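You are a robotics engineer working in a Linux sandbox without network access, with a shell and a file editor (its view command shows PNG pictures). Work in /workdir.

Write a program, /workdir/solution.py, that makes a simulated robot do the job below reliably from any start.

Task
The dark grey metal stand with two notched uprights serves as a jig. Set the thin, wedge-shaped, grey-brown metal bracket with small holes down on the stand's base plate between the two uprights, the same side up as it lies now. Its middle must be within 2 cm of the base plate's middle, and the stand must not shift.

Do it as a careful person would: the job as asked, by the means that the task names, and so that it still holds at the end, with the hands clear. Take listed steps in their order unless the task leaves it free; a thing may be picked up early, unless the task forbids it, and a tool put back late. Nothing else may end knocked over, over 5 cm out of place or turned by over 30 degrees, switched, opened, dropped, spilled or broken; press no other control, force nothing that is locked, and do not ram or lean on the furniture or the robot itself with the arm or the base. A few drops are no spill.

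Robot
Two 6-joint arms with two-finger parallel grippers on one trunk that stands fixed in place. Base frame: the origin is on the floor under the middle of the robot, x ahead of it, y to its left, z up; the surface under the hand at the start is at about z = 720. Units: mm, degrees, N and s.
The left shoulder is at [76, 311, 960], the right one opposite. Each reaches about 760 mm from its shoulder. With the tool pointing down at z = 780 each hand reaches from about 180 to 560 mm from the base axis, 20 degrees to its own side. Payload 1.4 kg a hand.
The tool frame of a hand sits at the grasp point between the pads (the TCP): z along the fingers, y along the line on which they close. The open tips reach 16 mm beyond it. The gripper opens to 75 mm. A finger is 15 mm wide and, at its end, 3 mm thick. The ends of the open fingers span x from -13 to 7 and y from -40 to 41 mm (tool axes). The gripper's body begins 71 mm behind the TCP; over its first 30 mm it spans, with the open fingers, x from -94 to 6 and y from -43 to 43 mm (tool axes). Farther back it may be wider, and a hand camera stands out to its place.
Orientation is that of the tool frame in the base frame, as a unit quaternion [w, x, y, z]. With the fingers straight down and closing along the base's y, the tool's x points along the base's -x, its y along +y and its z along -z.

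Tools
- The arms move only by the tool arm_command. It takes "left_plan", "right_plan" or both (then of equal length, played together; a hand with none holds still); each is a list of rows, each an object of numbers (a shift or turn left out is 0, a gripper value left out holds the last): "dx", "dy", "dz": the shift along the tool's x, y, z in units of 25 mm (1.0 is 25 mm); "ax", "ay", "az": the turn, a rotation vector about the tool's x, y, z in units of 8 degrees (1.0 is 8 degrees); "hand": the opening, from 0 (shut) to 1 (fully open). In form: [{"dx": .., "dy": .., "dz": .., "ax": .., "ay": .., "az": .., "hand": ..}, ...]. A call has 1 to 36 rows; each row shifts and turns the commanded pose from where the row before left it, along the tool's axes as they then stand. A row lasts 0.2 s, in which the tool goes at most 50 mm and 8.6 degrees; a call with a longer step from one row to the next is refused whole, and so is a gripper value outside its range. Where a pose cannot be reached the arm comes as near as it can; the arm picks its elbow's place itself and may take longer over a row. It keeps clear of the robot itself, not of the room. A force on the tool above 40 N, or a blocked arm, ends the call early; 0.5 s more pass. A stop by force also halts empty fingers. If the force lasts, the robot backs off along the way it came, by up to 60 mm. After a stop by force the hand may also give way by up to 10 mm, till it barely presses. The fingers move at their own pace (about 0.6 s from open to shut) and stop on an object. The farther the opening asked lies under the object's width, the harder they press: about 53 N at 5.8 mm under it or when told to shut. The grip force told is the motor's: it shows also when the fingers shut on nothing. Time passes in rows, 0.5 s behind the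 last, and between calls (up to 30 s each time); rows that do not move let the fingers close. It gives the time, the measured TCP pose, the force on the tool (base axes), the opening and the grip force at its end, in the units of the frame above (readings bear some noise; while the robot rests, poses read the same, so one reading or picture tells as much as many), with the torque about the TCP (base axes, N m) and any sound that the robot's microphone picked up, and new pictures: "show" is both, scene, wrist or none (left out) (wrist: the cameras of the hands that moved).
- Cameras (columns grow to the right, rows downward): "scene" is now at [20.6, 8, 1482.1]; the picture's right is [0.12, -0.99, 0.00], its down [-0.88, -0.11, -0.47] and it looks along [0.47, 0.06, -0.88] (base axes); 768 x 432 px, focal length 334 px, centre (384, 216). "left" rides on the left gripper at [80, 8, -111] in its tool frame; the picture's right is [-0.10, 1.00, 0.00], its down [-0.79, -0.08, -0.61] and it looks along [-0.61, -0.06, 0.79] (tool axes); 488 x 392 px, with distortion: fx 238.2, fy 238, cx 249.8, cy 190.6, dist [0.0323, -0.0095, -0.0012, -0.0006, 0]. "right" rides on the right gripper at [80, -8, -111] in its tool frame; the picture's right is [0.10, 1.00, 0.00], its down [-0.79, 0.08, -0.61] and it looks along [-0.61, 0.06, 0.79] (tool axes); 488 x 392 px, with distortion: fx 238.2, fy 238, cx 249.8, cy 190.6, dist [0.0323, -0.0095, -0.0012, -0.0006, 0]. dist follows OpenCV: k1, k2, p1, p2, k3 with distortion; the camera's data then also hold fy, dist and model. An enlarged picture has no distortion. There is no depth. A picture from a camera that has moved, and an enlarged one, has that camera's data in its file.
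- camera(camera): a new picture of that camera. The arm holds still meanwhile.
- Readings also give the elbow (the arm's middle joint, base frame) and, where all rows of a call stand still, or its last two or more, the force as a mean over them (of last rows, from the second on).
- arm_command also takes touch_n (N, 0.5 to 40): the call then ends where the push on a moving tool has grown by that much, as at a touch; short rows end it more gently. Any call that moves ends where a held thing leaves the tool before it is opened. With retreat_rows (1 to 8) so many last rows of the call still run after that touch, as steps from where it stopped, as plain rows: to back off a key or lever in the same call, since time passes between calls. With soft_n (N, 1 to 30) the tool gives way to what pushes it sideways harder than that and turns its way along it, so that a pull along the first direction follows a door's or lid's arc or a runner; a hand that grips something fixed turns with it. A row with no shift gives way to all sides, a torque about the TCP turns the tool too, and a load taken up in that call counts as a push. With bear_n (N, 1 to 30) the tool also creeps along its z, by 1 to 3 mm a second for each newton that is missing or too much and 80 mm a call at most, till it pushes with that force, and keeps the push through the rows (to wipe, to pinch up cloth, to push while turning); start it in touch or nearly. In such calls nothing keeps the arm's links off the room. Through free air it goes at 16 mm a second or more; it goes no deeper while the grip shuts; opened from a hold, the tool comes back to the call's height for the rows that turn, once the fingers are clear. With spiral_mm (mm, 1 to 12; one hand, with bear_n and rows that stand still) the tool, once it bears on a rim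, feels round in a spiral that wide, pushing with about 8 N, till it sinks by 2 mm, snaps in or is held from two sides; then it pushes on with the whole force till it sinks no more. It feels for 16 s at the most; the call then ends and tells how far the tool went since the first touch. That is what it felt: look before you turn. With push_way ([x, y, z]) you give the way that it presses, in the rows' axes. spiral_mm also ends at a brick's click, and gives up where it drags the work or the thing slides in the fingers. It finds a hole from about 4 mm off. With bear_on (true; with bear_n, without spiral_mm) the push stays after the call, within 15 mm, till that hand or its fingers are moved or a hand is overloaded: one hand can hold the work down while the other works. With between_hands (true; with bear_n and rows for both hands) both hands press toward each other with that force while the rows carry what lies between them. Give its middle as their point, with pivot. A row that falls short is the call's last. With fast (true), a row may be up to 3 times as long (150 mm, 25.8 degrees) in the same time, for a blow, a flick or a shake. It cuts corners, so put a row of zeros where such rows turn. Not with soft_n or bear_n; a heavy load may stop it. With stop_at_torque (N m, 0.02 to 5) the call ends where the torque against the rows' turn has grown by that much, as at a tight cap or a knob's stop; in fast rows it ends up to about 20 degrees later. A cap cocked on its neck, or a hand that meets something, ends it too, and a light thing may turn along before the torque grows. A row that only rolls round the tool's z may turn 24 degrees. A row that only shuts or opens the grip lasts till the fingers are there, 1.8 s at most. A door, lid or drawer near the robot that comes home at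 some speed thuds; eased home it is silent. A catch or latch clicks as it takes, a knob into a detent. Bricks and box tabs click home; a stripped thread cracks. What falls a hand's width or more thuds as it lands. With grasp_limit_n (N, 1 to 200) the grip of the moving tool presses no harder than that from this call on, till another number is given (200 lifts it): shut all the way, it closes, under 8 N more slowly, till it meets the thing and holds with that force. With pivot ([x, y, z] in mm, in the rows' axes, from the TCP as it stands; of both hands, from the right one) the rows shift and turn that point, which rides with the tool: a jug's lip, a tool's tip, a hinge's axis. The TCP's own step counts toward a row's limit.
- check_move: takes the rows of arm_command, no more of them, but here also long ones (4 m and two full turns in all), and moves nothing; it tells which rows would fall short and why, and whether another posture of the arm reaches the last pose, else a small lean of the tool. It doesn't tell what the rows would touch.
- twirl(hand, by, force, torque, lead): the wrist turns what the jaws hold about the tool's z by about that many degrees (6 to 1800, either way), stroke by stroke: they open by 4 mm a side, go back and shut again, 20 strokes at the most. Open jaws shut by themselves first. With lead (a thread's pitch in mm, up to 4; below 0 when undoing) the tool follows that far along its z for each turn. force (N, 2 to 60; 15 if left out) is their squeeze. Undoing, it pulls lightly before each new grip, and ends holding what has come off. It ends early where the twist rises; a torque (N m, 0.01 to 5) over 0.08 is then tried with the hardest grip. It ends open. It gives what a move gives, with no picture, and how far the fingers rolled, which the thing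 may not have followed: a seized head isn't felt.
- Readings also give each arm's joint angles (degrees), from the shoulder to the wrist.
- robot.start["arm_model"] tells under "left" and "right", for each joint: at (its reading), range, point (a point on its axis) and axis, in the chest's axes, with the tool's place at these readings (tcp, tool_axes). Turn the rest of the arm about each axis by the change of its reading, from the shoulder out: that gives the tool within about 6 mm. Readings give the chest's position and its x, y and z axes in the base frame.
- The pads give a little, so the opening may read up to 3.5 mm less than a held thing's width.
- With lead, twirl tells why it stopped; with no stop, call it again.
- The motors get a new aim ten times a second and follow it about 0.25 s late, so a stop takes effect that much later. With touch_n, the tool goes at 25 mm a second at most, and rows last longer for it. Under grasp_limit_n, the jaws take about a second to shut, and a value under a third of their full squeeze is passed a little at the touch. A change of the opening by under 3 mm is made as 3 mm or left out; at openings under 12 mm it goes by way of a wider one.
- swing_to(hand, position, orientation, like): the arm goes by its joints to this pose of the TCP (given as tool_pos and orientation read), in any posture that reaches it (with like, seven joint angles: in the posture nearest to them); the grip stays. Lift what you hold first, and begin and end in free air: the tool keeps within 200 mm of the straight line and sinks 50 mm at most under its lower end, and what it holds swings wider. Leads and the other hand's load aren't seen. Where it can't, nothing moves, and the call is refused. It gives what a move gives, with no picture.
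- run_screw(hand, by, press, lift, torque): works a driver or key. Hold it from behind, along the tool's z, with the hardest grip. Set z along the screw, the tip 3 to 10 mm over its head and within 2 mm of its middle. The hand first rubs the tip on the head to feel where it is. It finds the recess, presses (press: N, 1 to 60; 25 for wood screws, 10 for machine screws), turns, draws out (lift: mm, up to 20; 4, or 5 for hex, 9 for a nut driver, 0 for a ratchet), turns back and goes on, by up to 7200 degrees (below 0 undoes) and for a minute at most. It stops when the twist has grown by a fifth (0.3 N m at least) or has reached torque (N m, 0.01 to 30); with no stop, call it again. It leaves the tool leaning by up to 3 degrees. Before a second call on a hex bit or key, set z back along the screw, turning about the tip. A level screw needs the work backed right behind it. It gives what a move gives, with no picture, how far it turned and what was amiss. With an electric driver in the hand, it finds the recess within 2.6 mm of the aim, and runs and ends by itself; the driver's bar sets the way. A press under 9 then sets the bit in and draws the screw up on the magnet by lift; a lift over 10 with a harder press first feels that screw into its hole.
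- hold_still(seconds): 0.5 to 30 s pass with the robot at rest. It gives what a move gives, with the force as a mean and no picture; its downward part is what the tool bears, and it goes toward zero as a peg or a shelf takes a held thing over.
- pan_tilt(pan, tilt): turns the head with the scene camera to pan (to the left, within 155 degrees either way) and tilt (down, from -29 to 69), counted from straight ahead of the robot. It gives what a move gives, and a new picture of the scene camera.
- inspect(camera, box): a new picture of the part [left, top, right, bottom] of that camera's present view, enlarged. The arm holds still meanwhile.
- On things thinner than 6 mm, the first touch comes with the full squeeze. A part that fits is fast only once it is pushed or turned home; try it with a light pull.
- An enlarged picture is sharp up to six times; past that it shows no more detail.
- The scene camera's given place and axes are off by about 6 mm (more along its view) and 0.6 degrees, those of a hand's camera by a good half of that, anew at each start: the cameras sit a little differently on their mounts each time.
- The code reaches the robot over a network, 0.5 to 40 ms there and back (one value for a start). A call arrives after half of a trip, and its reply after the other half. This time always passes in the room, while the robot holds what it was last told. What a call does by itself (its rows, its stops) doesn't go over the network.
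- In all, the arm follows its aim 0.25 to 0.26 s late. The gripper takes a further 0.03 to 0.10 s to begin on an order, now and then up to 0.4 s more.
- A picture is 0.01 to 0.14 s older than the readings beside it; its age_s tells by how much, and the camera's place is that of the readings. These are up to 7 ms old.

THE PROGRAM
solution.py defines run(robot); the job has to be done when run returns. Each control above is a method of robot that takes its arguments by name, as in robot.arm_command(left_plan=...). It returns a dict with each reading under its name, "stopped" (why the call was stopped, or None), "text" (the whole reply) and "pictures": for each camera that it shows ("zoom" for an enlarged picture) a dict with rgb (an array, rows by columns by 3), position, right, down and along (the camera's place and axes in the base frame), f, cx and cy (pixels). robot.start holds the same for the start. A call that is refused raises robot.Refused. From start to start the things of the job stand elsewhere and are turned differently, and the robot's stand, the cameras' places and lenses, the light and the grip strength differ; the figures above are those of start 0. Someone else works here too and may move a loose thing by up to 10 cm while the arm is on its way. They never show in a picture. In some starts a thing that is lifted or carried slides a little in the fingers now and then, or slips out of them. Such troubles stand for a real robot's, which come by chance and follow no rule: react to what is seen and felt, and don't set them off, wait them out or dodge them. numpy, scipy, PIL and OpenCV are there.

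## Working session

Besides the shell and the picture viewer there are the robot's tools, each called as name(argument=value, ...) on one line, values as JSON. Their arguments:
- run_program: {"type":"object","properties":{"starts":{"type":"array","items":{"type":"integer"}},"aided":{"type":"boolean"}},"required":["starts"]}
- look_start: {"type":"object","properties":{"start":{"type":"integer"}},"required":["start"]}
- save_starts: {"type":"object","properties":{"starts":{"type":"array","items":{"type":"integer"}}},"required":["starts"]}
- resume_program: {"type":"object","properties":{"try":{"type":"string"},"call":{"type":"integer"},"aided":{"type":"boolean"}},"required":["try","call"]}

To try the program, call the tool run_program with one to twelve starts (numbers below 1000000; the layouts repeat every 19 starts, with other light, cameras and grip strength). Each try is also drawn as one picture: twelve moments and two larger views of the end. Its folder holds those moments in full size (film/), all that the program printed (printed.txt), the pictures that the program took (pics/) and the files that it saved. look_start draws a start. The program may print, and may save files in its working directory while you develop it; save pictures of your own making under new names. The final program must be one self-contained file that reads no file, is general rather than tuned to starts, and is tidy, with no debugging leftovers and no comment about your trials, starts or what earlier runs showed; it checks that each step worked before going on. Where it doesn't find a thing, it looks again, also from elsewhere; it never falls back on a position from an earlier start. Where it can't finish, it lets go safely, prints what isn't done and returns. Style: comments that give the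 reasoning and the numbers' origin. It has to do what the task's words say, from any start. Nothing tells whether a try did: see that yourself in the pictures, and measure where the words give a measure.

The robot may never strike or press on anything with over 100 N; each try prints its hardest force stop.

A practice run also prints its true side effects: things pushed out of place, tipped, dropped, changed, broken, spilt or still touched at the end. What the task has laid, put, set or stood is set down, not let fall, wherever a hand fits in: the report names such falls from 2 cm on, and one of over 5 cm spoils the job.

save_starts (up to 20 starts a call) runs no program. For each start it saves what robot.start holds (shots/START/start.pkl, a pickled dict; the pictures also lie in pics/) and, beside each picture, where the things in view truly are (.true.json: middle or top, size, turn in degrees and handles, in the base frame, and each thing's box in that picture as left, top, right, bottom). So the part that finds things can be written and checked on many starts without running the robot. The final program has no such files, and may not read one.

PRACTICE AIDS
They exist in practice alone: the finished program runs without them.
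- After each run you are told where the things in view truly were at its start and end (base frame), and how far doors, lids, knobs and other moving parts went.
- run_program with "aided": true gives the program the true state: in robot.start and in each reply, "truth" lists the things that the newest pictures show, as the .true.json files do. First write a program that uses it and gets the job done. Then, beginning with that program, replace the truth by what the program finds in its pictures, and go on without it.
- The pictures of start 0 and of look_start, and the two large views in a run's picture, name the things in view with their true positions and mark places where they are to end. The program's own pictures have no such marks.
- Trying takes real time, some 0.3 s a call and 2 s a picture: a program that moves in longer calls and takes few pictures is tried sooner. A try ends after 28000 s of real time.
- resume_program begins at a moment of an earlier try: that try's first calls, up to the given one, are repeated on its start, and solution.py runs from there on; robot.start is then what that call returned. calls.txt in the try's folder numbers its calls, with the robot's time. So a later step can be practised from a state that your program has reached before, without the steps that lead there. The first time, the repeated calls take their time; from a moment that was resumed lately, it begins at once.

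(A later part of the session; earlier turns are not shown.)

```bash
cd /workdir && cat src/c_plan.py
```

```text
# ------------------------------------------------------------------------------------- planning

# grip is the hand's pose in the bracket's frame. care, from 1 down, scales the margins of a plan.
Pinch = namedtuple("Pinch", "arm grip route")
Slide = namedtuple("Slide", "arm grip way")

BRACKET_POINTS = np.array([[*(a + (b - a) * s), 0.0] for s in np.arange(12) / 12
                           for a, b in zip(BRACKET_OUTLINE, np.roll(BRACKET_OUTLINE, -1, axis=0))])
BODY_POINTS = np.array([[x, y, -71.0] for x in np.linspace(-94, 6, 6) for y in np.linspace(-43, 43, 5)]) - TIP
CAMERA_RADIUS = 22.0  # its housing is a cube of 27 mm, with its middle 13 mm behind the lens
EASY_TILT = 18.0      # the middle of what the wrist and the hand's camera allow
STEP = 15.0           # ways are checked at least this often


def camera_middle(arm):
    return np.array([[88.0, 9.0 * arm.sign, -121.0]]) - TIP


def spare_reach(arm, hands):
    """How far each of these hand poses is from the arm's limits, in mm; below 0 it is beyond them.

    The lengths are those of robot.start["arm_model"]. All joints up to the wrist lie in one upright
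    plane through the shoulder, so their angles follow from the place of the wrist.
    """
    upper_arm, forearm, forearm_bend, wrist_link = 264.0, 252.3, 13.8, 74.0
    hands = shift(*arm.offset()) @ hands
    x, y, z = hands[:, :3, 0], hands[:, :3, 1], hands[:, :3, 2]
    wrist = hands[:, :3, 3] - (44.0 + TIP[0]) * x - (166.3 + TIP[2]) * z - [60.0, 300.0 * arm.sign, 960.0]
    radius = np.hypot(wrist[:, 0], wrist[:, 1])
    out = wrist * [1, 1, 0] / radius[:, None]
    across = np.cross([0, 0, 1], out)
    link = np.arctan2(z[:, 2], np.sum(z * out, axis=1))
    ahead, up = radius - 20.0 - wrist_link * np.cos(link), wrist[:, 2] - wrist_link * np.sin(link)
    span = np.hypot(ahead, up)
    bend = np.arccos(np.clip((forearm ** 2 + span ** 2 - upper_arm ** 2) / (2 * forearm * span), -1, 1))
    pitch = np.degrees(np.arctan2(up, ahead) - bend - link) - forearm_bend
    roll = np.degrees(np.arctan2(np.sum(x * across, axis=1), np.sum(y * across, axis=1)))
    camera = apply(hands, camera_middle(arm))[:, 0]
    off_platform = np.maximum(camera[:, 0] - 170.0, camera[:, 2] - 880.0)  # as check_move tells
    per_degree = 4.0  # the hand is about 240 mm long
    return np.min([upper_arm + forearm - span, span - 150.0, per_degree * (88.0 - np.abs(pitch)),
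                   per_degree * (118.0 - np.abs(roll)), off_platform], axis=0)


def gap_to_uprights(points, stand):
    """For each set of points, the least distance to the uprights."""
    local = apply(inverse(stand), points)
    return np.min([np.linalg.norm(local - np.clip(local, *upright_box(end)), axis=-1).min(axis=-1)
                   for end in (1, -1)], axis=0)


def gap_to_plate(points, stand):
    """For each set of points, the least distance to the plate as seen from above; over it, below 0."""
    return np.max(np.abs(apply(inverse(stand), points)[..., :2]) - PLATE_BOX[1][:2], axis=-1).min(axis=-1)


def keeps_away(gaps, margin):
    """Whether a way keeps this margin or, if it starts nearer than that, draws steadily away."""
    return bool(np.all(gaps >= np.minimum(margin, gaps[0] - 2.0 + 0.1 * STEP * np.arange(len(gaps)))))


def bulky_parts(arm, hands):
    """For each hand pose, points on the underside of the gripper's body and of the camera."""
    return np.concatenate([apply(hands, BODY_POINTS), apply(hands, camera_middle(arm)) - [0, 0, CAMERA_RADIUS]], 1)


def hand_room(arm, hands, opening, stand):
    """For each hand pose, the least of its spare reach and its gaps to the stand and the table."""
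    points = np.vstack([finger_points(opening, 1), finger_points(opening, -1), BODY_POINTS])
    return np.min([spare_reach(arm, hands),
                   gap_to_uprights(apply(hands, points), stand),
                   gap_to_uprights(apply(hands, camera_middle(arm)), stand) - CAMERA_RADIUS,
                   bulky_parts(arm, hands)[..., 2].min(axis=-1) - TABLE_Z - PLATE_TOP], axis=0)


def clutter_cost(arm, hands, ground):
    """A price for low parts of the hand over loose things, which stand up to about 50 mm high."""
    parts = bulky_parts(arm, hands)
    return 100.0 * np.any((ground.to_things(parts) < CAMERA_RADIUS) & (parts[..., 2] < TABLE_Z + 60.0))


def way_up(hand, height=SAFE_HEIGHT):
    """Two poses over this one: straight up at first, then drawn back, as the arm reaches less up there."""
    straight = min(height, 30.0)
    back = 0.4 * (height - straight) * hand[:2, 2] / max(np.linalg.norm(hand[:2, 2]), 0.3)
    return [shift(z=straight) @ hand, shift(*-back, height) @ hand]


def routes_to_plate(bracket, stand):
    """Ways for the lifted bracket to a pose lengthwise over the plate's middle.

    It is carried lower than the uprights, so it comes in from one side. 90 mm beside the plate's
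    middle line it passes the uprights with some 30 mm to spare.
    """
    start = level(bracket, TABLE_Z + CARRY_HEIGHT)
    x, y, _ = (inverse(stand) @ start)[:3, 3]
    for end in (0.0, 180.0):
        def at(along, aside):
            return stand @ shift(along, aside, CARRY_HEIGHT) @ turn(z=end)
        if abs(x) < 40.0:
            yield [start, at(0, 0)]
        for aside in (90.0, -90.0):
            corner = [] if y / aside > 1 else [shift(*at(x, aside)[:3, 3]) @ turn(z=yaw_of(start))]
            yield [start, *corner, at(0, aside), at(0, 0)]


def free_routes(bracket, stand, ground, care):
    """The routes, each with its steps, that meet nothing and on which a slip would land on the mat."""
    for route in routes_to_plate(bracket, stand):
        steps = steps_along([*route, shift(z=PLATE_TOP - CARRY_HEIGHT) @ route[-1]], STEP, 8.0)
        outlines = apply(steps, BRACKET_POINTS)
        if (all(ground.to_rim(corner[:3, 3]) >= 25.0 * care for corner in route[1:-1])
                and keeps_away(gap_to_uprights(outlines, stand), 15.0 * care)
                and keeps_away(ground.to_things(outlines).min(axis=1), 12.0 * care)):
            yield route, steps


def plan_pinch(arms, bracket, stand, ground, care):
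    """The best way to pinch the bracket and take it to the plate with one hand, or None.

    Tilting the hand along the lip keeps the fingertips level and lengthens the reach. Beyond 35
    degrees the camera comes too near the table.
    """
    tips = apply(bracket @ shift(*PINCH_AT) @ turn(z=LIP_HEADING), box_corners((-12, -17, 0), (12, 17, 0)))
    if gap_to_plate(tips, stand) < 10.0 * care and not over_plate(bracket, stand):
        return None  # a finger that lands on the plate cannot reach down to the lip
    grips = [(tilt, shift(*PINCH_AT) @ hand_down(heading, tilt))
             for heading in (LIP_HEADING, LIP_HEADING - 180.0) for tilt in range(0, 36, 5)]
    picks = np.array([bracket @ grip for _, grip in grips])
    best, best_cost, routes = None, np.inf, None
    for arm in arms:
        for (tilt, grip), pick, room in zip(grips, picks, hand_room(arm, picks, PINCH_OPENING, stand)):
            if room < 20.0 * care:
                continue
            if hand_room(arm, steps_along([pick, *way_up(pick)], STEP, 8.0), PINCH_OPENING, stand).min() < 10.0 * care:
                continue
            if routes is None:
                routes = list(free_routes(bracket, stand, ground, care))
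            for route, steps in routes:
                route_room = hand_room(arm, steps @ grip, RELEASE_OPENING, stand).min()
                cost = (abs(tilt - EASY_TILT) + 0.7 * len(steps) + 2.0 * max(0.0, 35.0 - min(room, route_room))
                        + clutter_cost(arm, pick[None], ground))
                if route_room >= 12.0 * care and cost < best_cost:
                    best, best_cost = Pinch(arm, grip, route), cost
    return best


def sliding_hand(arms, bracket, way, stand, ground, care):
    """The best hand and pose to press on the bracket and draw it along this way, or None."""
    best, best_cost = None, np.inf
    press = (bracket @ shift(*PRESS_AT))[:3, 3]
    for arm in arms:
        outward = np.degrees(np.arctan2(press[1] - 300.0 * arm.sign, press[0] - 60.0))
        # Rolled by 90 degrees, the camera is out of the way of a steeper tilt.
        for swing, tilt, roll in itertools.product((0, 35, -35, 70, -70), range(5, 56, 10), (0, 90, -90)):
            cost = abs(tilt - EASY_TILT) + 0.3 * (abs(swing) + abs(roll))
            hand = shift(*press) @ hand_down(outward + swing, tilt, roll)
            if cost >= best_cost or spare_reach(arm, hand[None])[0] < 0.0:
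                continue
            end = shift(*way) @ hand
            steps = steps_along([*way_up(hand)[::-1], hand, end, *way_up(end)], STEP, 8.0)
            room = hand_room(arm, steps, 0.0, stand).min()
            cost += 2.0 * max(0.0, 30.0 - room) + clutter_cost(arm, steps, ground)
            if room >= 8.0 * care and cost < best_cost:
                best, best_cost = Slide(arm, inverse(bracket) @ hand, way), cost
    return best


def plan_slide(arms, bracket, stand, ground, care):
    """The shortest slide over free mat to a place where the bracket is easily pinched, or None.

    Where the way leads round a corner, this is its first leg. A slide strays by up to 15 mm, so
    what comes after it is planned with wider margins.
    """
    def is_free(start, end, margin):
        count = int(math.dist(start, end) / STEP) + 2
        outlines = apply(bracket, BRACKET_POINTS) + np.linspace([*start, 0.0], [*end, 0.0], count)[:, None]
        return all(keeps_away(gaps, margin) and gaps[-1] >= margin
                   for gaps in (gap_to_plate(outlines, stand), ground.to_things(outlines).min(axis=1)))

    @functools.lru_cache(maxsize=None)
    def is_goal(place):
        return plan_pinch(arms, shift(*place) @ bracket, stand, ground, 1.5 * care) is not None

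    @functools.lru_cache(maxsize=None)
    def leg(start, end, margin):
        return is_free(start, end, margin) and sliding_hand(arms, shift(*start) @ bracket, np.subtract(end, start),
                                                            stand, ground, care)

    def length(corner, goal):
        return math.hypot(*corner) + (0.0 if corner == goal else 150.0 + math.dist(corner, goal))

    # With its middle 35 mm inside the rim, a bracket that has strayed still lies safely on the table.
    places = [place for place in itertools.product(range(-340, 341, 20), repeat=2)
              if math.hypot(*place) > 30.0 and ground.to_rim(bracket[:2, 3] + place) >= 35.0 + 15.0 * care
              and is_free(place, place, 25.0 * care)]
    for corner, goal in sorted(itertools.product(places, repeat=2), key=lambda legs: length(*legs)):
        first = is_goal(goal) and leg((0, 0), corner, 20.0 * care)
        if first and (corner == goal or leg(corner, goal, 30.0 * care)):
            return first
    return None


def make_plan(arms, bracket, stand, ground):
    """The next step: a pinch if one can be had, else a slide, with margins as wide as can be."""
    cares, on_plate = (1.0, 0.5, 0.2), over_plate(bracket, stand)
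    for care in cares:
        plan = plan_pinch(arms, bracket, stand, ground, care)
        if plan is None and not on_plate:
            plan = plan_slide(arms, bracket, stand, ground, care)
        if plan:
            return plan
    # With its lip close to an upright, the bracket can only be drawn along the plate.
    return sliding_hand(arms, bracket, (stand - bracket)[:2, 3], stand, ground, cares[-1]) if on_plate else None
```

```bash
cd /workdir && cat src/d_job.py; cat dev/spy.py dev/build.sh dev/sum.py
```

```text
# --------------------------------------------------------------------------------------- moving

class Arm:
    """One arm. Its soft joints rest up to 12 mm off their aim, so aim and reading are kept apart."""

    def __init__(self, robot, side, sign):
        self.robot, self.side, self.sign = robot, side, sign
        self.read(robot.start)
        self.aim = self.pose
        self.parked = False
        self.offsets = []

    def offset(self):
        """The way from a place in the survey to where this arm's readings put it. It varies with the posture."""
        return np.mean(self.offsets[-2:] or [np.zeros(3)], axis=0)

    def read(self, reply):
        w, x, y, z = reply[self.side + "_orientation"]
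        tool = shift(*reply[self.side + "_tool_pos"])
        tool[:3, :3] = Rotation.from_quat([x, y, z, w]).as_matrix()
        self.pose = tool @ shift(*TIP)
        self.opening = reply[self.side + "_width"]

    def lag(self):
        return self.aim[:3, 3] - self.pose[:3, 3]

    def moved(self, way):
        """The pose that lies this far from where the hand is, turned as it is aimed."""
        return shift(*way - self.lag()) @ self.aim

    def go(self, *poses, step=40.0, opening=None):
        """Aim at these poses in turn, along straight lines, with so many mm to a row of 0.2 s."""
        tools = steps_along([self.aim, *poses], step, 7.5) @ shift(*-TIP)
        rows = [dict(zip(("dx", "dy", "dz", "ax", "ay", "az"),
                         np.r_[(inverse(a) @ b)[:3, 3] / 25.0, turn_between(a, b) / 8.0].tolist()))
                for a, b in zip(tools, tools[1:])]
        if opening is not None:
            rows[0]["hand"] = opening / FULL_OPENING
            rows += [{"dx": 0.0}] * (4 - len(rows))  # time for the fingers to get there
        self.parked = False
        for first in range(0, len(rows), 36):
            reply = self.robot.arm_command(**{self.side + "_plan": rows[first:first + 36]})
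            self.read(reply)
            if reply["stopped"]:
                self.aim = self.pose
                raise Setback(f"the {self.side} arm stopped: {reply['stopped']}")
        self.aim = poses[-1]
        if np.linalg.norm(self.lag()) > 45.0:
            self.aim = self.pose
            raise Setback(f"the {self.side} arm did not get to its aim")

    def steer(self, pose, step=15.0):
        """Bring the reading, rather than the aim, to this pose nearby."""
        self.go(shift(*np.clip(self.lag(), -20.0, 20.0)) @ pose, step=step)

    def touch_down(self, pose, step):
        """Go down to a pose where the hand should touch, and on in steps till it sinks no more.

        Joint friction hides so light a touch from the force reading, but the height tells. The arm
        presses with only about 0.35 N for each mm that its aim lies deeper.
        """
        self.steer(pose, step=5.0)
        for _ in range(int(24.0 / step)):
            height, astray = self.pose[2, 3], (pose - self.pose)[:2, 3]
            self.go(shift(*np.clip(0.7 * astray, -step, step), -step) @ self.aim, step=2.0 * step)
            if height - self.pose[2, 3] < 0.4 * step:
                break
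        else:
            raise Setback("the hand found nothing under it")
        if self.pose[2, 3] > pose[2, 3] + 12.0:
            raise Setback("the hand was held up above the work")

    def look(self):
        """A picture from the hand's camera, in which the gripper itself is blanked out."""
        view = View(self.robot.camera(camera=self.side)["pictures"][self.side])
        for sign in (1, -1):
            view.cover(apply(self.pose, finger_points(self.opening, sign)), 6)
        view.cover(apply(self.pose, box_corners((-99, -75, -87), (1, 75, -78))), 6)  # the fingers' rail
        return view

    def park(self):
        """Rise clear of the work, then draw back in front of the shoulder, out of the head's view."""
        if self.parked:
            return
        rise = TABLE_Z + SAFE_HEIGHT - self.pose[2, 3]
        if rise > 0:
            self.go(*way_up(self.moved(np.zeros(3)), rise), step=20.0)
        self.go(shift(260.0, 340.0 * self.sign, 970.0) @ hand_down(0.0, 0.0))
        self.parked = True


# -------------------------------------------------------------------------------------- the job

# How far a first guess of a pose may be off, along and about its axes.
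HEAD_LEEWAY = (15, 15, 10, 0.6, 0.6, 8)
HAND_LEEWAY = (10, 10, 8, 4, 4, 6)
FLAT_LEEWAY = (15, 15, 0.1, 0.1, 0.1, 8)
# The right thing in the right place matches by 1.2 and more, anything else by 1.05 at the most.
# A hand that follows the bracket from close by may see half of it only, through an upright's notch.
SURE, LIKELY = 1.1, 0.9


class Lookout:
    """A camera at rest high over the table, whose view is enlarged part by part."""

    def __init__(self, robot, camera, reply):
        self.robot, self.camera = robot, camera
        self.whole = View(reply["pictures"][camera])
        self.correction = np.eye(4)

    def enlarge(self, points):
        reply = self.robot.inspect(camera=self.camera, box=self.whole.corrected(self.correction).box_round(points))
        return View(reply["pictures"]["zoom"]).corrected(self.correction)

    def overview(self):
        return self.enlarge(apply(WORK_AREA, box_corners((-330, -WORK_REACH, 0), (340, WORK_REACH, 0))))

    def find(self, overview, shape, leeway, height_at):
        """The shape's pose, or None. The likeliest places are checked in turn, each in a picture of its own."""
        low, high = shape.outline.min(axis=0) - 35.0, shape.outline.max(axis=0) + 35.0
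        for score, guess in search(overview, shape, WORK_AREA, WORK_REACH - 50.0, np.arange(0, 360, 8), count=3):
            if score > 0.3:
                guess = level(guess, height_at(guess))
                view = self.enlarge(apply(guess, box_corners((*low, 0), (*high, 0))))
                pose, match = find_near(view, shape, [guess], 16.0, leeway)
                if match > SURE:
                    return pose
        return None

    def survey(self):
        """The stand, the bracket and the map of the mat round them, or None if either is not in view."""
        overview = self.overview()
        stand = self.find(overview, PLATE, HEAD_LEEWAY if self.camera == "scene" else HAND_LEEWAY, lambda _: TABLE_Z)
        if stand is None:
            return None
        # The plate lies flat on the table, which puts the camera's height and slope right.
        levelling = level(stand, TABLE_Z) @ inverse(stand)
        self.correction = shift(*(self.whole.place - self.whole.corrected(levelling).place)[:2]) @ levelling
        stand, overview = self.correction @ stand, overview.corrected(self.correction)
        bracket = self.find(overview, BRACKET, FLAT_LEEWAY, lambda pose: TABLE_Z + PLATE_TOP * over_plate(pose, stand))
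        return None if bracket is None else (stand, level(bracket), Ground(overview, stand, bracket))


class Job:
    def __init__(self, robot):
        self.robot = robot
        self.arms = Arm(robot, "left", 1.0), Arm(robot, "right", -1.0)
        self.lookout = self.stand = self.bracket = self.ground = None
        self.doubt = None  # an arm that found the bracket far from its place in the survey, and its offset

    def park(self):
        for arm in self.arms:
            arm.park()

    def lookouts(self):
        """The head, turned this way and that; then each hand, which sees behind what hides things from the head."""
        for pan, tilt in ((0, 60), (-20, 50), (20, 50)):
            yield Lookout(self.robot, "scene", self.robot.pan_tilt(pan=pan, tilt=tilt))
        for arm in self.arms:
            self.park()
            arm.go(shift(370.0, 130.0 * arm.sign, 960.0) @ hand_down(-30.0 * arm.sign, -5.0))
            yield Lookout(self.robot, arm.side, self.robot.camera(camera=arm.side))

    def take_stock(self):
        """With the arms drawn back, look how things lie. Returns how far the bracket is from its place."""
        self.park()
        for self.lookout in self.lookouts():
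            found = self.lookout.survey()
            if found:
                break
        else:
            raise Stuck("no camera shows both the stand and the bracket")
        self.park()
        before, (self.stand, self.bracket, self.ground) = self.bracket, found
        if self.doubt and apart(self.bracket, before) < 4.0:  # it was not moved, so the offset is real
            arm, offset = self.doubt
            arm.offsets.append(offset)
        self.doubt = None
        return apart(self.bracket @ shift(*MIDDLE), self.stand)

    def check_stand(self):
        """The hand passes close by the uprights, so they have to be where they were."""
        if self.lookout.camera == "scene" and self.ground.bared(self.lookout.overview()) > 500.0:
            raise Setback("the stand is no longer where it was")

    def see_bracket(self, arm, guess, reach):
        """The bracket's pose as this hand's camera and readings give it, and the arm's offset that follows."""
        seen, match = find_near(arm.look(), BRACKET, [guess], reach, HAND_LEEWAY)
        if match < LIKELY:
            raise Setback("the bracket is no longer where it was")
        # The bracket tells where the hand is in the survey's terms, whatever the error of the hand's slope.
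        return seen, (arm.pose - self.bracket @ inverse(seen) @ arm.pose)[:3, 3]

    def hover(self, arm, grip, opening):
        """Bring the fingertips just over their place on the bracket, and look at it from there."""
        expected = shift(*arm.offset()) @ self.bracket
        arm.go(way_up(expected @ grip)[-1], opening=opening)
        arm.go(way_up(expected @ grip, LOOK_HEIGHT)[-1], step=20.0)
        seen, offset = self.see_bracket(arm, expected, 60.0)
        surprise = math.dist(offset[:2], arm.offset()[:2])
        if surprise > 14.0:  # more than the plan has room for
            self.doubt = arm, offset
            raise Setback(f"the bracket lies {surprise:.0f} mm from where it was thought to be")
        arm.offsets.append(offset)
        self.check_stand()
        expected = shift(*offset + ((self.bracket - seen) @ grip)[:3, 3]) @ seen
        arm.go(way_up(expected @ grip)[0], step=20.0)
        arm.steer(shift(z=HOVER_HEIGHT) @ expected @ grip)
        return self.see_bracket(arm, expected, 16.0)

    def touch_bracket(self, arm, grip, seen):
        """Set the fingertips down on their place on the bracket, and see that they are there."""
        for _ in range(3):
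            arm.touch_down(seen @ grip, step=6.0)
            seen, _ = self.see_bracket(arm, seen, 16.0)
            along, across, _ = (inverse(seen @ grip) @ arm.pose)[:3, 3]
            if abs(along) < 12.0 and abs(across) < 7.0:  # half of the way from the lip to a finger
                return
            arm.go(shift(z=HOVER_HEIGHT) @ arm.moved(np.zeros(3)))
            arm.steer(shift(z=HOVER_HEIGHT) @ seen @ grip)
        raise Setback("the fingertips keep missing their place on the bracket")

    def slide(self, plan):
        """Press the shut fingertips on the bracket and draw it over the mat. The next look checks it."""
        arm = plan.arm
        seen, _ = self.hover(arm, plan.grip, 0.0)
        self.touch_bracket(arm, plan.grip, seen)
        end = arm.pose[:2, 3] + plan.way
        arm.go(shift(*plan.way) @ arm.aim, step=10.0)
        arm.go(shift(*np.clip(end - arm.pose[:2, 3], -20.0, 20.0)) @ arm.aim, step=10.0)  # the wrist gives way

    def see_held(self, arm, view, grip):
        """The pose of the bracket in the fingers. The opening reads 0 on so thin a lip, so only a look tells."""
        sheet = inverse(grip)
        guesses = [arm.pose @ turn(y=pitch) @ sheet for pitch in (0.0, 15.0, -15.0)]
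        held, match = find_near(view, BRACKET, [*guesses, level(guesses[0], TABLE_Z)], 24.0, HAND_LEEWAY)
        along, across, above = (inverse(held @ shift(*PINCH_AT) @ turn(z=LIP_HEADING)) @ arm.pose)[:3, 3]
        if match < LIKELY or np.hypot(across, above) > 15.0:
            raise Setback("the bracket is not in the fingers")
        if abs(along) > 25.0 or slope_of(inverse(guesses[0]) @ held) > 12.0:
            raise Setback("the bracket has slid in the fingers")
        return held

    def carry(self, arm, grip, route, stand):
        """Lift the pinched bracket and bring it over the plate's middle, checking the grip on the way."""
        arm.go(route[0] @ grip, step=10.0)
        self.see_held(arm, arm.look(), grip)
        if len(route) > 2:
            arm.go(*[pose @ grip for pose in route[1:-1]], step=20.0)
            self.check_stand()
            self.see_held(arm, arm.look(), grip)
        arm.steer(route[-1] @ grip)
        for _ in range(3):
            view = arm.look()
            held = self.see_held(arm, view, grip)
            view.cover(apply(held, BRACKET_CORNERS), 3)
            # The bay's sides show well from here, but its ends do not, so lengthwise the survey counts.
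            bay, match = find_near(view, BAY, [stand], 16.0, (5, 6, 4, 3, 3, 3))
            along = (inverse(stand) @ held @ shift(*MIDDLE))[0, 3]
            across = (inverse(bay if match > LIKELY else stand) @ held @ shift(*MIDDLE))[1, 3]
            if np.hypot(along, across) < 4.0:
                break
            arm.go(shift(*stand[:3, :2] @ [-along, -across]) @ arm.aim, step=10.0)

    def set_down(self, arm, stand):
        """Lower the hand onto whatever lies under it, and only then let go."""
        floor = stand[2, 3] + PLATE_TOP * over_plate(arm.pose, stand)
        try:
            arm.touch_down(arm.moved(np.array([0.0, 0.0, floor + 4.0 - arm.pose[2, 3]])), step=4.0)
        finally:
            arm.go(shift(z=4.0) @ arm.aim)  # a finger that presses would drag the bracket as it opens
            arm.go(arm.aim, opening=RELEASE_OPENING)

    def pinch_and_place(self, plan):
        arm = plan.arm
        seen, offset = self.hover(arm, plan.grip, PINCH_OPENING)
        self.touch_bracket(arm, plan.grip, seen)
        route, stand = shift(*offset) @ plan.route, shift(*offset) @ self.stand
        try:
            arm.go(arm.aim, opening=0.0)
            self.carry(arm, plan.grip, route, stand)
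        finally:  # after a mishap too, the bracket is set down and not dropped
            self.set_down(arm, stand)

    def work(self):
        """Go on in rounds till a look shows the bracket in its place. Returns its distance from there."""
        for rounds_left in range(ROUNDS, -1, -1):
            try:
                distance = self.take_stock()
                if distance < GOOD_ENOUGH:
                    return distance
                if not rounds_left:
                    raise Stuck(f"it still lies {distance:.0f} mm from there")
                plan = make_plan(self.arms, self.bracket, self.stand, self.ground)
                if plan is None:
                    raise Stuck("neither hand can get at it")
                if isinstance(plan, Pinch):
                    self.pinch_and_place(plan)
                else:
                    self.slide(plan)
            except (Setback, self.robot.Refused) as setback:
                print(f"Looking again: {setback}.")
        raise Stuck("the last look at it failed")


def run(robot):
    job = Job(robot)
    try:
        print(f"Done: the bracket lies on the base plate, {job.work():.0f} mm from its middle.")
    except Stuck as stuck:
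        print(f"Not done: the bracket is not on the middle of the base plate; {stuck}.")
    for arm in job.arms:
        with contextlib.suppress(Setback, robot.Refused):
            arm.park()


# ==== practice-only logging
import pickle,builtins
np.set_printoptions(precision=1,suppress=True,linewidth=200)
LOG=open('log.txt','w')
def log(*a): builtins.print(*a,file=LOG,flush=True)
def print(*a): log('>>>',*a); builtins.print(*a)
DATA=[]
def tpose(t):
    if t['name'].startswith('bent'): return shift(*t['centre'][:2],t['centre'][2]-2.3)@turn(z=t['yaw'])
    return shift(*t['centre'][:2],720)@turn(z=t['yaw']+90)
class Spy:
    def __init__(s,r): s.r=r; s.start=r.start; s.Refused=r.Refused; s.T={}; s.all={}; s.note(r.start); s.pic=None
    def note(s,rep):
        for t in rep.get('truth',[]):
            k=t['name']
            if k in s.all and (s.all[k]['centre']!=t['centre'] or s.all[k].get('yaw')!=t.get('yaw')): log('      truth',k[:12],t['centre'],t.get('yaw'),t.get('tilt'))
            s.all[k]=t
            if k in('bent shield plate','soldering iron rest'): s.T[k[0]]=t
    def __getattr__(s,n):
        def f(**k):
            rep=getattr(s.r,n)(**k)
            if n=='arm_command':
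                h=[x for x in k if x.endswith('plan')][0][:-5]
                log(f"  {rep['time']:.1f}",h,len(k[h+'_plan']),rep[h+'_tool_pos'],rep[h+'_contact_force'],rep[h+'_width'],rep['stopped'] or '')
                if rep['stopped']: log(rep['text'])
            s.note(rep)
            for p in rep.get('pictures',{}).values(): s.pic=p
            return rep
        return f
SPY=[]
def desc(p): return p.arm.side,round(slope_of(p.grip@turn(y=180))),round(yaw_of(p.grip))
def rv(p): return Rotation.from_matrix(p[:3,:3]).as_rotvec(degrees=True)
_fn=find_near
def find_near(view,shape,guesses,reach,leeway):
    pose,m=_fn(view,shape,guesses,reach,leeway); r=SPY[0]
    nm={id(BRACKET):'bracket',id(PLATE):'plate',id(BAY):'bay'}[id(shape)]
    d=inverse(guesses[0])@pose
    log('    see',len(DATA),nm,len(guesses),'match %.2f'%m,pose[:3,3],'%.0f'%yaw_of(pose),'vs guess',d[:3,3],rv(d))
    arms={a.side:(a.pose,a.opening) for a in SPY[1].arms}
    DATA.append(dict(tag=nm,pic=r.pic,T=dict(r.T),guesses=guesses,reach=reach,leeway=leeway,pose=pose,match=m,arms=arms,place=view.place))
    return pose,m
_mp=make_plan
def make_plan(a,b,s,g):
    p=_mp(a,b,s,g)
    log('PLAN',p and (type(p).__name__,desc(p),[r[:2,3].round() for r in p.route] if isinstance(p,Pinch) else p.way)); return p
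_sv=Job.take_stock
def survey(j):
    d=_sv(j); T=SPY[0].T; o=''
    rel=(inverse(j.stand)@j.bracket)[:2,3]
    if 'b' in T and 's' in T:
        tr=j.stand[:2,:2].T@(np.array(T['b']['centre'][:2])-T['s']['centre'][:2])
        o=f"TRUE rel {tr} err {rel-tr} abs {j.bracket[:2,3]-T['b']['centre'][:2]}"
    log('SURVEY',j.lookout.camera,j.bracket[:3,3],round(yaw_of(j.bracket)),j.stand[:2,3],round(yaw_of(j.stand)),'rel',rel,o); return d
Job.take_stock=survey
_ba=Ground.bared
def bared(g,v):
    a=_ba(g,v); log('    bared',a); return a
Ground.bared=bared
_tb=Job.touch_bracket
def touch_bracket(j,arm,grip,seen):
    _tb(j,arm,grip,seen); log('    offset',arm.offsets[-1],'miss',(inverse(DATA[-1]['pose']@grip)@arm.pose)[:3,3])
Job.touch_bracket=touch_bracket
_sh=Job.see_held
def see_held(j,arm,view,grip):
    try: return _sh(j,arm,view,grip)
    finally: log('    held',(inverse(DATA[-1]['pose']@shift(*PINCH_AT)@turn(z=LIP_HEADING))@arm.pose)[:3,3])
Job.see_held=see_held
_ji=Job.__init__
def init(j,r): _ji(j,r); SPY.append(j)
Job.__init__=init
_run=run
def run(robot):
    SPY.append(Spy(robot))
    try: _run(SPY[0])
    finally: pickle.dump(DATA,open('data2.pkl','wb'))
#!/bin/sh
cd /workdir; cat src/a_head.py src/b_vision.py src/c_plan.py src/d_job.py "$@" > solution.py; python -c "import ast;ast.parse(open('solution.py').read())"; wc -l solution.py
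import sys,glob,re,numpy as np
M={}
for f in sorted(glob.glob(f'runs/{sys.argv[1]}_*/log.txt')):
    L=open(f).read().split('\n'); print(f.split('/')[1])
    for l in L:
        m=re.match(r'\s+see \d+ (\w+) (\d) match ([\d.]+)',l)
        if m: M.setdefault(m[1]+m[2],[]).append(float(m[3]))
        if l.startswith('PLAN'): print('   ',re.sub(r'array|\[array.*','',l)[5:])
        elif l.startswith('    offset'): print('   ',l)
        elif l.startswith('>>>'): print('   ',l)
        elif l.startswith('    bared') and float(l.split()[1])>0: print('   ',l)
        elif 'truth' in l and 'bent' not in l and l.startswith('   '): print('   ',l)
    H=[l.split('held')[1] for l in L if l.startswith('    held')]; print('     held',H[0] if H else '',H[-1] if H else '')
    S=[l for l in L if l.startswith('SURVEY')]; print('    ',S[-1][S[-1].index('rel'):] if S else '')
for k,v in M.items(): print(k,len(v),np.sort(v)[:8],np.median(v))
```

```bash
cd /workdir && ls runs | tail -30; cat runs/012_start2001/log.txt
```

```text
009_start39
009_start40
009_start41
009_start42
010_start23
010_start34
011_start43
011_start44
011_start45
011_start46
011_start47
011_start48
011_start49
011_start50
011_start51
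011_start52
011_start53
011_start54
012_start1034
012_start2001
012_start30017
012_start400003
012_start55
012_start56
012_start57
012_start58
012_start59
012_start60
012_start61
012_start777777
  1.1 left 3 [265.4, 341.2, 985.2] [1.7, 0.6, 1.0] 75.0 
  2.7 right 5 [264.8, -340.1, 985.2] [3.3, 1.0, 0.5] 75.0 
    see 0 plate 1 match 1.68 [ 470.8 -194.5  734.2] -135 vs guess [ 2.8 -7.5 14.2] [0.1 0.1 0.8]
    see 1 bracket 1 match 1.84 [519.5 101.5 720. ] -135 vs guess [-2.1 -0.   0. ] [0.  0.  0.8]
SURVEY scene [519.5 101.5 720. ] -135 [ 468.6 -194.2] -135 rel [-244.6 -173.8] 
PLAN ('Pinch', ('right', 35, -18), [array([519., 101.]), array([ 405., -130.]), array([ 469., -194.])])
  8.1 right 13 [490.6, 70.0, 875.1] [-7.9, -8.8, 0.0] 26.6 
  9.2 right 3 [504.1, 79.9, 830.6] [-6.0, -5.6, -0.2] 26.6 
    see 2 bracket 1 match 1.71 [524.8  89.5 714.7] -136 vs guess [ 4.7 12.3 -5.3] [-0.1 -2.3 -0.7]
    bared 0.0
  10.7 right 4 [536.6, 85.9, 767.7] [-5.2, -3.6, 2.5] 26.6 
  11.7 right 2 [537.3, 84.5, 749.1] [1.3, 2.8, 0.8] 26.6 
    see 3 bracket 1 match 1.74 [527.6  91.9 715.2] -136 vs guess [ 0.5  0.4 -0.5] [-0.2  0.5 -0. ]
  13.1 right 4 [539.5, 85.9, 737.1] [7.0, 6.5, 0.1] 26.6 
  13.8 right 1 [542.6, 88.5, 736.1] [6.9, 6.4, 0.5] 26.6 
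    see 4 bracket 1 match 1.62 [531.6  95.1 714.4] -136 vs guess [-5.1  0.5 -0.7] [ 0.  -0.2 -0.1]
    offset [ 8.1 -9.1 -4.6] miss [-5.3  1.3 -2.6]
  15.5 right 4 [543.6, 90.6, 736.2] [3.6, 4.2, 1.8] 0.0 
  17.0 right 5 [533.1, 80.9, 756.5] [8.2, 7.9, -2.5] 0.0 
    see 5 bracket 4 match 1.64 [523.3  83.6 735.1] -136 vs guess [ 4.5  4.1 -4.5] [ 0.1 -3.4 -1.1]
    held [2.9 5.4 5. ]
  20.3 right 13 [418.5, -148.6, 763.2] [3.3, 2.6, -2.2] 0.0 
    bared 0.0
    see 6 bracket 4 match 1.52 [ 411.1 -144.4  739.5] -136 vs guess [ 1.7  4.8 -6.8] [ 0.2 -2.7 -0.7]
    held [-0.1  5.1  7.1]
  22.5 right 7 [489.4, -212.4, 774.5] [-4.5, -0.3, 1.1] 0.0 
    see 7 bracket 4 match 1.28 [ 506.4 -194.3  720.5] -135 vs guess [-24.8  11.6 -37.1] [-0.4 -0.2  0.5]
    held [-27.4   3.8  37.1]
  24.6 right 7 [490.5, -212.7, 744.3] [-2.0, -0.2, 2.8] 0.0 
  25.4 right 1 [492.1, -212.6, 742.5] [-1.9, -0.3, 3.5] 0.0 
  26.1 right 1 [493.1, -211.8, 740.9] [-2.2, -0.6, 5.1] 0.0 
  26.8 right 1 [493.3, -212.0, 741.3] [0.7, 0.8, 1.8] 0.0 
  28.4 right 4 [493.4, -212.3, 741.3] [0.3, -0.5, 0.9] 14.1 
>>> Looking again: the bracket is not in the fingers.
  30.5 right 8 [458.3, -230.0, 866.7] [1.5, 0.2, -2.5] 14.1 
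  32.4 right 7 [264.7, -339.9, 982.3] [0.2, 0.3, -2.7] 14.1 
    see 8 plate 1 match 1.45 [ 471.  -194.6  733.7] -135 vs guess [ 2.6 -7.3 13.7] [0.1 0.1 0.8]
    see 9 bracket 1 match 1.81 [ 475.1 -196.9  728. ] -135 vs guess [ 1.4 -5.6 -0. ] [-0.  -0.   0.9]
SURVEY scene [ 475.1 -196.9  728. ] -135 [ 468.7 -194.2] -135 rel [-2.6  6.4] 
>>> Done: the bracket lies on the base plate, 9 mm from its middle.
```

```bash
cd /workdir && cat runs/012_start777777/log.txt
```

```text
  1.8 left 6 [267.3, 340.4, 986.5] [2.7, -0.7, 1.2] 75.0 
  3.3 right 5 [263.9, -340.8, 985.3] [3.0, -0.1, 1.3] 75.0 
    see 0 plate 1 match 1.65 [ 379.3 -131.1  719. ] -135 vs guess [-0.2  1.7 -1. ] [ 0.5 -0.3  1.5]
    see 1 bracket 1 match 1.82 [588.4 100.  720. ] -135 vs guess [-0.3  0.3 -0. ] [-0.  -0.   1.3]
SURVEY scene [588.4 100.  720. ] -135 [ 377.5 -122.9] -135 rel [-306.7   -5.8] 
PLAN ('Slide', ('left', 35, 25), array([   0, -160]))
  8.5 left 11 [544.8, 132.8, 869.7] [-6.9, 1.4, 1.7] 0.0 
  9.6 left 3 [562.1, 126.5, 826.3] [-6.9, 0.7, 2.2] 0.0 
    see 2 bracket 1 match 1.81 [599.3  90.2 721.4] -136 vs guess [-0.7 14.6  1.4] [-0.1  0.9 -1.6]
>>> Looking again: the bracket lies 15 mm from where it was thought to be.
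  10.8 left 3 [554.7, 128.5, 860.6] [0.8, -0.1, -2.2] 0.0 
  13.5 left 11 [268.1, 340.2, 985.0] [0.0, -1.3, -0.9] 0.0 
    see 3 plate 1 match 1.67 [ 379.3 -131.1  719. ] -135 vs guess [-0.2  1.7 -1. ] [ 0.5 -0.4  1.5]
    see 4 bracket 1 match 1.82 [588.6 100.2 720. ] -135 vs guess [-0.5  0.3 -0. ] [-0.  -0.   1.3]
SURVEY scene [588.6 100.2 720. ] -135 [ 377.7 -122.6] -135 rel [-306.7   -5.8] 
PLAN ('Slide', ('left', 35, 25), array([   0, -160]))
  18.5 left 11 [555.5, 120.3, 873.7] [-8.0, 3.2, 0.6] 0.0 
  19.6 left 3 [574.3, 115.0, 829.6] [-4.2, 0.5, 2.4] 0.0 
    see 5 bracket 1 match 1.81 [598.9  90.5 722.1] -137 vs guess [ 0.  -0.5  0.7] [-0.1  0.5 -1.9]
    bared 0.0
  21.1 left 4 [598.0, 106.1, 771.8] [-9.3, 3.9, 2.1] 0.0 
  22.0 left 2 [596.7, 106.6, 749.1] [-4.7, 1.1, 1.5] 0.0 
    see 6 bracket 1 match 1.77 [597.3  92.  723.7] -137 vs guess [-0.1 -2.   1.7] [ 0.1 -0.3 -0.2]
  23.2 left 3 [597.8, 107.3, 738.6] [-2.3, 0.9, 2.0] 0.0 
  24.1 left 1 [600.9, 107.4, 736.3] [-2.7, 0.3, 2.6] 0.0 
    see 7 bracket 1 match 1.75 [599.7  93.5 724. ] -138 vs guess [-2.7  0.6  0.2] [ 0.  -0.3 -0.9]
    offset [10.4 -9.9  2.1] miss [ 0.9 -0.6  2.4]
  28.0 left 17 [604.0, -51.9, 737.3] [-7.9, 6.3, 2.9] 0.0 
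  28.7 left 1 [604.0, -53.3, 738.0] [6.4, -1.7, 0.1] 0.0 
  31.1 left 9 [570.0, -37.6, 863.4] [2.6, -0.5, -0.3] 0.0 
  34.2 left 13 [268.3, 340.6, 984.8] [4.8, 0.0, 2.1] 0.0 
    see 8 plate 1 match 1.65 [ 379.2 -131.1  719.1] -134 vs guess [-0.1  1.6 -0.9] [ 0.5 -0.3  1.5]
    see 9 bracket 1 match 1.77 [611.8 -27.6 720. ] -114 vs guess [-0.3 -0.3 -0. ] [-0.  -0.  -1.7]
SURVEY scene [611.8 -27.6 720. ] -114 [ 377.5 -123.4] -134 rel [-232.5  100. ] 
PLAN ('Slide', ('right', 35, -129), array([-40,   0]))
  39.1 right 12 [572.8, -46.2, 872.4] [-2.7, -0.7, 1.9] 0.0 
  40.2 right 3 [585.5, -38.0, 827.3] [-5.7, -2.5, 1.3] 0.0 
    see 10 bracket 1 match 1.53 [622.2 -18.9 738.6] -119 vs guess [-12.2   6.   18.6] [ 2.6  1.9 -5.8]
    bared 0.0
  41.5 right 3 [610.1, -17.1, 785.7] [-1.9, -2.5, 2.0] 0.0 
  42.4 right 2 [611.8, -16.0, 761.5] [-6.3, -2.7, 2.3] 0.0 
    see 11 bracket 1 match 1.54 [616.2 -23.1 739.7] -119 vs guess [5.4 3.5 3.1] [-2.9  2.4  0.9]
  43.4 right 2 [615.6, -20.1, 757.2] [-4.8, -2.2, 2.9] 0.0 
  44.1 right 1 [616.8, -20.5, 754.4] [0.8, 1.1, 3.1] 0.0 
  44.9 right 1 [615.1, -21.8, 749.9] [2.6, 0.9, 1.8] 0.0 
  45.6 right 1 [616.5, -21.6, 749.3] [2.6, 0.9, 1.9] 0.0 
    see 12 bracket 1 match 1.76 [618. -28. 739.] -118 vs guess [ 3.6  3.9 -0.4] [-0.3  1.   0.7]
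    offset [ 5.1 10.6 16.9] miss [4.8 0.9 5.9]
  47.1 right 5 [585.9, -20.6, 749.4] [5.1, 1.2, 0.5] 0.0 
  47.9 right 1 [575.5, -21.1, 749.4] [5.9, 1.6, 0.0] 0.0 
  50.0 right 8 [548.1, -34.2, 864.1] [8.3, 3.6, -1.0] 0.0 
  52.9 right 12 [266.4, -337.2, 986.6] [4.2, 0.1, 1.7] 0.0 
    see 13 plate 1 match 1.68 [ 379.2 -131.1  719.2] -134 vs guess [-0.1  1.6 -0.8] [ 0.5 -0.3  1.5]
    see 14 bracket 1 match 1.79 [568.9 -31.6 720. ] -111 vs guess [-1.8 -1.9 -0. ] [-0.  -0.   0.9]
SURVEY scene [568.9 -31.6 720. ] -111 [ 377.5 -123. ] -134 rel [-199.4   72.4] 
PLAN ('Pinch', ('right', 35, -18), [array([569., -32.]), array([581., -44.]), array([ 442., -186.]), array([ 378., -123.])])
  57.5 right 11 [560.0, -60.2, 892.4] [-10.7, -3.7, -1.9] 27.0 
  58.6 right 3 [568.6, -45.8, 847.7] [-2.7, -0.8, 0.7] 27.0 
    see 15 bracket 1 match 1.65 [571.7 -31.8 739.2] -115 vs guess [10.9  1.7  2.3] [-0.6  2.  -4.2]
>>> Looking again: the bracket lies 15 mm from where it was thought to be.
  59.8 right 3 [566.1, -47.4, 858.3] [-0.8, 0.1, -1.7] 27.0 
  62.8 right 12 [267.7, -339.8, 987.7] [4.9, 0.7, 1.5] 27.0 
    see 16 plate 1 match 1.68 [ 379.2 -131.1  719.1] -135 vs guess [-0.2  1.6 -0.9] [ 0.5 -0.3  1.5]
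    see 17 bracket 1 match 1.80 [568.9 -31.5 720. ] -111 vs guess [-0.  -1.2 -0. ] [-0.  -0.   0.9]
SURVEY scene [568.9 -31.5 720. ] -111 [ 377.5 -123. ] -135 rel [-199.4   72.4] 
PLAN ('Pinch', ('right', 35, -18), [array([569., -32.]), array([581., -44.]), array([ 442., -186.]), array([ 377., -123.])])
  67.4 right 11 [561.5, -66.3, 893.8] [5.9, 1.5, 1.2] 27.0 
  68.5 right 3 [566.6, -52.6, 846.2] [-7.6, -3.8, -0.6] 27.0 
    see 18 bracket 1 match 1.67 [572.2 -32.  739.6] -115 vs guess [3.9 1.2 1.7] [-0.5  2.2 -4.1]
    bared 0.0
  69.9 right 4 [582.1, -40.4, 793.4] [-2.8, -0.6, 1.8] 27.0 
  70.9 right 2 [583.5, -39.4, 769.8] [0.7, 0.0, 1.4] 27.0 
    see 19 bracket 1 match 1.64 [570.1 -36.4 736.3] -115 vs guess [ 2.2  0.4 -2.6] [-0.8  1.6  0.2]
  72.2 right 4 [582.3, -40.9, 752.6] [5.6, 2.5, -1.1] 27.0 
  73.0 right 1 [582.2, -41.9, 747.7] [0.8, 1.0, 1.8] 27.0 
  73.7 right 1 [584.3, -40.8, 747.6] [2.4, 1.4, 2.5] 27.0 
    see 20 bracket 1 match 1.41 [572.2 -39.9 734.7] -115 vs guess [ 2.4  3.5 -1.3] [-0.4  0.7  0.1]
    offset [ 1.6 -3.9 19. ] miss [-1.3  3.1  5.9]
  75.3 right 4 [584.1, -40.5, 747.2] [-2.8, -0.2, 3.1] 0.0 
  77.0 right 6 [577.4, -46.5, 775.7] [-0.4, -1.2, -2.5] 0.0 
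    see 21 bracket 4 match 1.83 [563.8 -45.4 763. ] -112 vs guess [3.6 0.  3.9] [ 0.  -0.3 -0.6]
    held [ 3.5  1.3 -3.9]
  80.0 right 12 [449.0, -201.0, 784.7] [5.4, 0.8, -1.7] 0.0 
    bared 0.0
    see 22 bracket 4 match 1.75 [ 438.8 -192.8  769.9] -134 vs guess [0.7 0.  1.9] [-0.2  0.2 -0.4]
    held [ 0.8  0.3 -1.9]
  82.0 right 6 [389.6, -140.9, 789.8] [4.0, 1.1, -1.6] 0.0 
    see 23 bracket 4 match 1.43 [ 378.  -134.5  775.6] -135 vs guess [3.  0.2 2.5] [ 0.3 -1.  -1. ]
    held [ 3.   1.4 -2.5]
    see 24 bay 1 match 1.56 [ 383.5 -112.3  734.9] -138 vs guess [-16.1  -9.2  -1.6] [ 0.2  2.9 -3.8]
  83.0 right 2 [381.1, -132.7, 789.4] [2.2, 0.8, -1.1] 0.0 
    see 25 bracket 4 match 1.65 [ 368.5 -126.7  776.6] -135 vs guess [ 4.1 -0.2  3.9] [-0.  -0.6 -1.1]
    held [ 4.2  1.3 -3.8]
    see 26 bay 1 match 1.46 [ 388.9 -106.4  734.6] -139 vs guess [-24.1  -9.5  -1.9] [-1.   2.7 -4.2]
  84.8 right 5 [384.4, -130.3, 771.6] [-0.1, -0.9, -0.3] 0.0 
  85.5 right 1 [381.9, -131.9, 767.5] [0.6, -0.4, 2.6] 0.0 
  86.2 right 1 [380.2, -132.6, 764.5] [0.3, -0.5, 2.1] 0.0 
  86.9 right 1 [380.3, -133.2, 759.5] [-1.1, -0.6, 3.0] 0.0 
  87.7 right 1 [382.0, -132.2, 757.2] [0.4, -1.0, 3.3] 0.0 
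  88.4 right 1 [383.7, -130.9, 755.2] [-0.2, -0.8, 3.2] 0.0 
  89.1 right 1 [384.0, -130.9, 753.0] [0.4, 0.1, 5.3] 0.0 
  89.8 right 1 [384.3, -130.8, 753.6] [1.0, 0.2, -0.1] 0.0 
  91.3 right 4 [385.2, -131.1, 754.0] [2.8, 2.0, 0.0] 14.1 
>>> Looking again: the hand found nothing under it.
  93.3 right 7 [355.3, -147.4, 866.0] [0.2, -0.8, -2.8] 14.1 
  95.2 right 7 [264.1, -336.5, 984.8] [-4.6, 1.0, -3.1] 14.1 
    see 27 plate 1 match 1.47 [ 379.3 -131.1  719. ] -135 vs guess [-0.2  1.7 -1. ] [ 0.5 -0.4  1.5]
    see 28 bracket 1 match 1.78 [ 374.4 -120.2  728. ] -130 vs guess [ 0.8 -4.  -0. ] [-0.  -0.  -1.8]
SURVEY scene [ 374.4 -120.2  728. ] -130 [ 377.7 -122.5] -135 rel [ 0.6 -4. ] 
>>> Done: the bracket lies on the base plate, 5 mm from its middle.
```

```bash
cd /workdir && ls runs/012_start2001 runs/012_start2001/pics runs/012_start2001/film; cat runs/012_start2001/calls.txt | head -50; cat dev/mont.py; cat dev/data.py
```

```text
runs/012_start2001:
calls.txt
data2.pkl
film
film.png
log.txt
pics
printed.txt
solution.py

runs/012_start2001/film:
00_0s.png
01_4s.png
02_4s.png
03_9s.png
04_15s.png
05_15s.png
06_23s.png
07_23s.png
08_28s.png
09_33s.png
10_33s.png
11_34s.png

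runs/012_start2001/pics:
000_left.json
000_left.png
000_right.json
000_right.png
000_scene.json
000_scene.png
003_scene.json
003_scene.png
004_zoom.json
004_zoom.png
005_zoom.json
005_zoom.png
006_zoom.json
006_zoom.png
010_right.json
010_right.png
011_zoom.json
011_zoom.png
014_right.json
014_right.png
017_right.json
017_right.png
021_right.json
021_right.png
023_zoom.json
023_zoom.png
024_right.json
024_right.png
027_right.json
027_right.png
036_scene.json
036_scene.png
037_zoom.json
037_zoom.png
038_zoom.json
038_zoom.png
039_zoom.json
039_zoom.png
1 1.1 s arm_command
2 2.7 s arm_command
3 4.0 s pan_tilt
4 4.1 s inspect
5 4.4 s inspect
6 4.8 s inspect
7 8.1 s arm_command
8 9.2 s arm_command
9 9.3 s camera
10 9.4 s inspect
11 10.7 s arm_command
12 11.7 s arm_command
13 11.7 s camera
14 13.1 s arm_command
15 13.8 s arm_command
16 13.9 s camera
17 15.5 s arm_command
18 17.0 s arm_command
19 17.0 s camera
20 20.3 s arm_command
21 20.3 s inspect
22 20.4 s camera
23 22.5 s arm_command
24 22.6 s camera
25 24.6 s arm_command
26 25.4 s arm_command
27 26.1 s arm_command
28 26.8 s arm_command
29 28.4 s arm_command
30 30.5 s arm_command
31 32.4 s arm_command
32 33.5 s pan_tilt
33 33.5 s inspect
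34 33.9 s inspect
35 34.3 s inspect
import sys,cv2,numpy as np
def mont(out,ims,cols,labels=None):
    H=max(i.shape[0] for i in ims);W=max(i.shape[1] for i in ims)
    rows=(len(ims)+cols-1)//cols
    M=np.zeros((rows*H,cols*W,3),np.uint8)
    for k,i in enumerate(ims):
        if i.ndim==2: i=cv2.cvtColor(i,cv2.COLOR_GRAY2BGR)
        y,x=k//cols*H,k%cols*W
        M[y:y+i.shape[0],x:x+i.shape[1]]=i
        if labels: cv2.putText(M,labels[k],(x+4,y+16),0,0.5,(0,255,255),1)
    cv2.imwrite(out,M)
if __name__=='__main__':
    fs=sys.argv[3:]
    mont(sys.argv[1],[cv2.imread(f) for f in fs],int(sys.argv[2]),[f.replace('runs/','').replace('/pics','').replace('.png','') for f in fs])
import pickle,glob,numpy as np,cv2,sys
sys.path.insert(0,'dev')
from mont import mont
def runs(pat='runs/00[89]_*/data.pkl'):
    out={}
    for f in sorted(glob.glob(pat)):
        out[f.split('/')[1]]=pickle.load(open(f,'rb'))
    return out
def proj(P,pic):
    d=np.atleast_2d(P)-pic['position']; z=d@pic['along']
    return np.c_[d@pic['right']/z*pic['f']+pic['cx'],d@pic['down']/z*pic['f']+pic['cy']]
exec(open('src/a_head.py').read())
np.set_printoptions(precision=2, suppress=True, linewidth=170)
def tpose(t):
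    if t['name'].startswith('bent'): return shift(*t['centre'][:2],t['centre'][2]-2.3)@turn(z=t['yaw'])
    return shift(*t['centre'][:2],720)@turn(z=t['yaw']+90)
def feat(rgb):
    l=np.log(cv2.GaussianBlur(rgb.astype(np.float32),(0,0),0.8)+8)
    return np.dstack([l.mean(2),l[...,1]-(l[...,0]+l[...,2])/2,l[...,2]-l[...,0]])
def overlay(pic,v,shape,pose,col=(0,255,255),im=None,edges=True,k=1):
    if im is None:
        im=pic['rgb'][:,:,::-1].copy()
        im[np.isnan(v.colours[...,0])]//=2
        im=cv2.resize(im,None,fx=k,fy=k,interpolation=cv2.INTER_CUBIC)
    p,n=silhouette(v,shape,pose); px=v.pixels(apply(pose,p))
    for q in px: cv2.circle(im,tuple(np.clip((q+.5)*k-.5,-99,9999).round().astype(int).tolist()),1,col,-1)
    return im
exec(open('src/b_vision.py').read())
def handview(d):
    v=View(d['pic'])
    for sign in (1,-1): v.cover(apply(d['hand'],finger_points(d['opening'],sign)),6)
    v.cover(apply(d['hand'],box_corners((-99,-75,-87),(1,75,-78))),6)
    return v
```

```bash
cd /workdir && P=runs/012_start2001/pics; python dev/mont.py /tmp/m.png 3 $P/017_right.png $P/021_right.png $P/024_right.png $P/027_right.png $P/039_zoom.png
```

```text
(no output)
```

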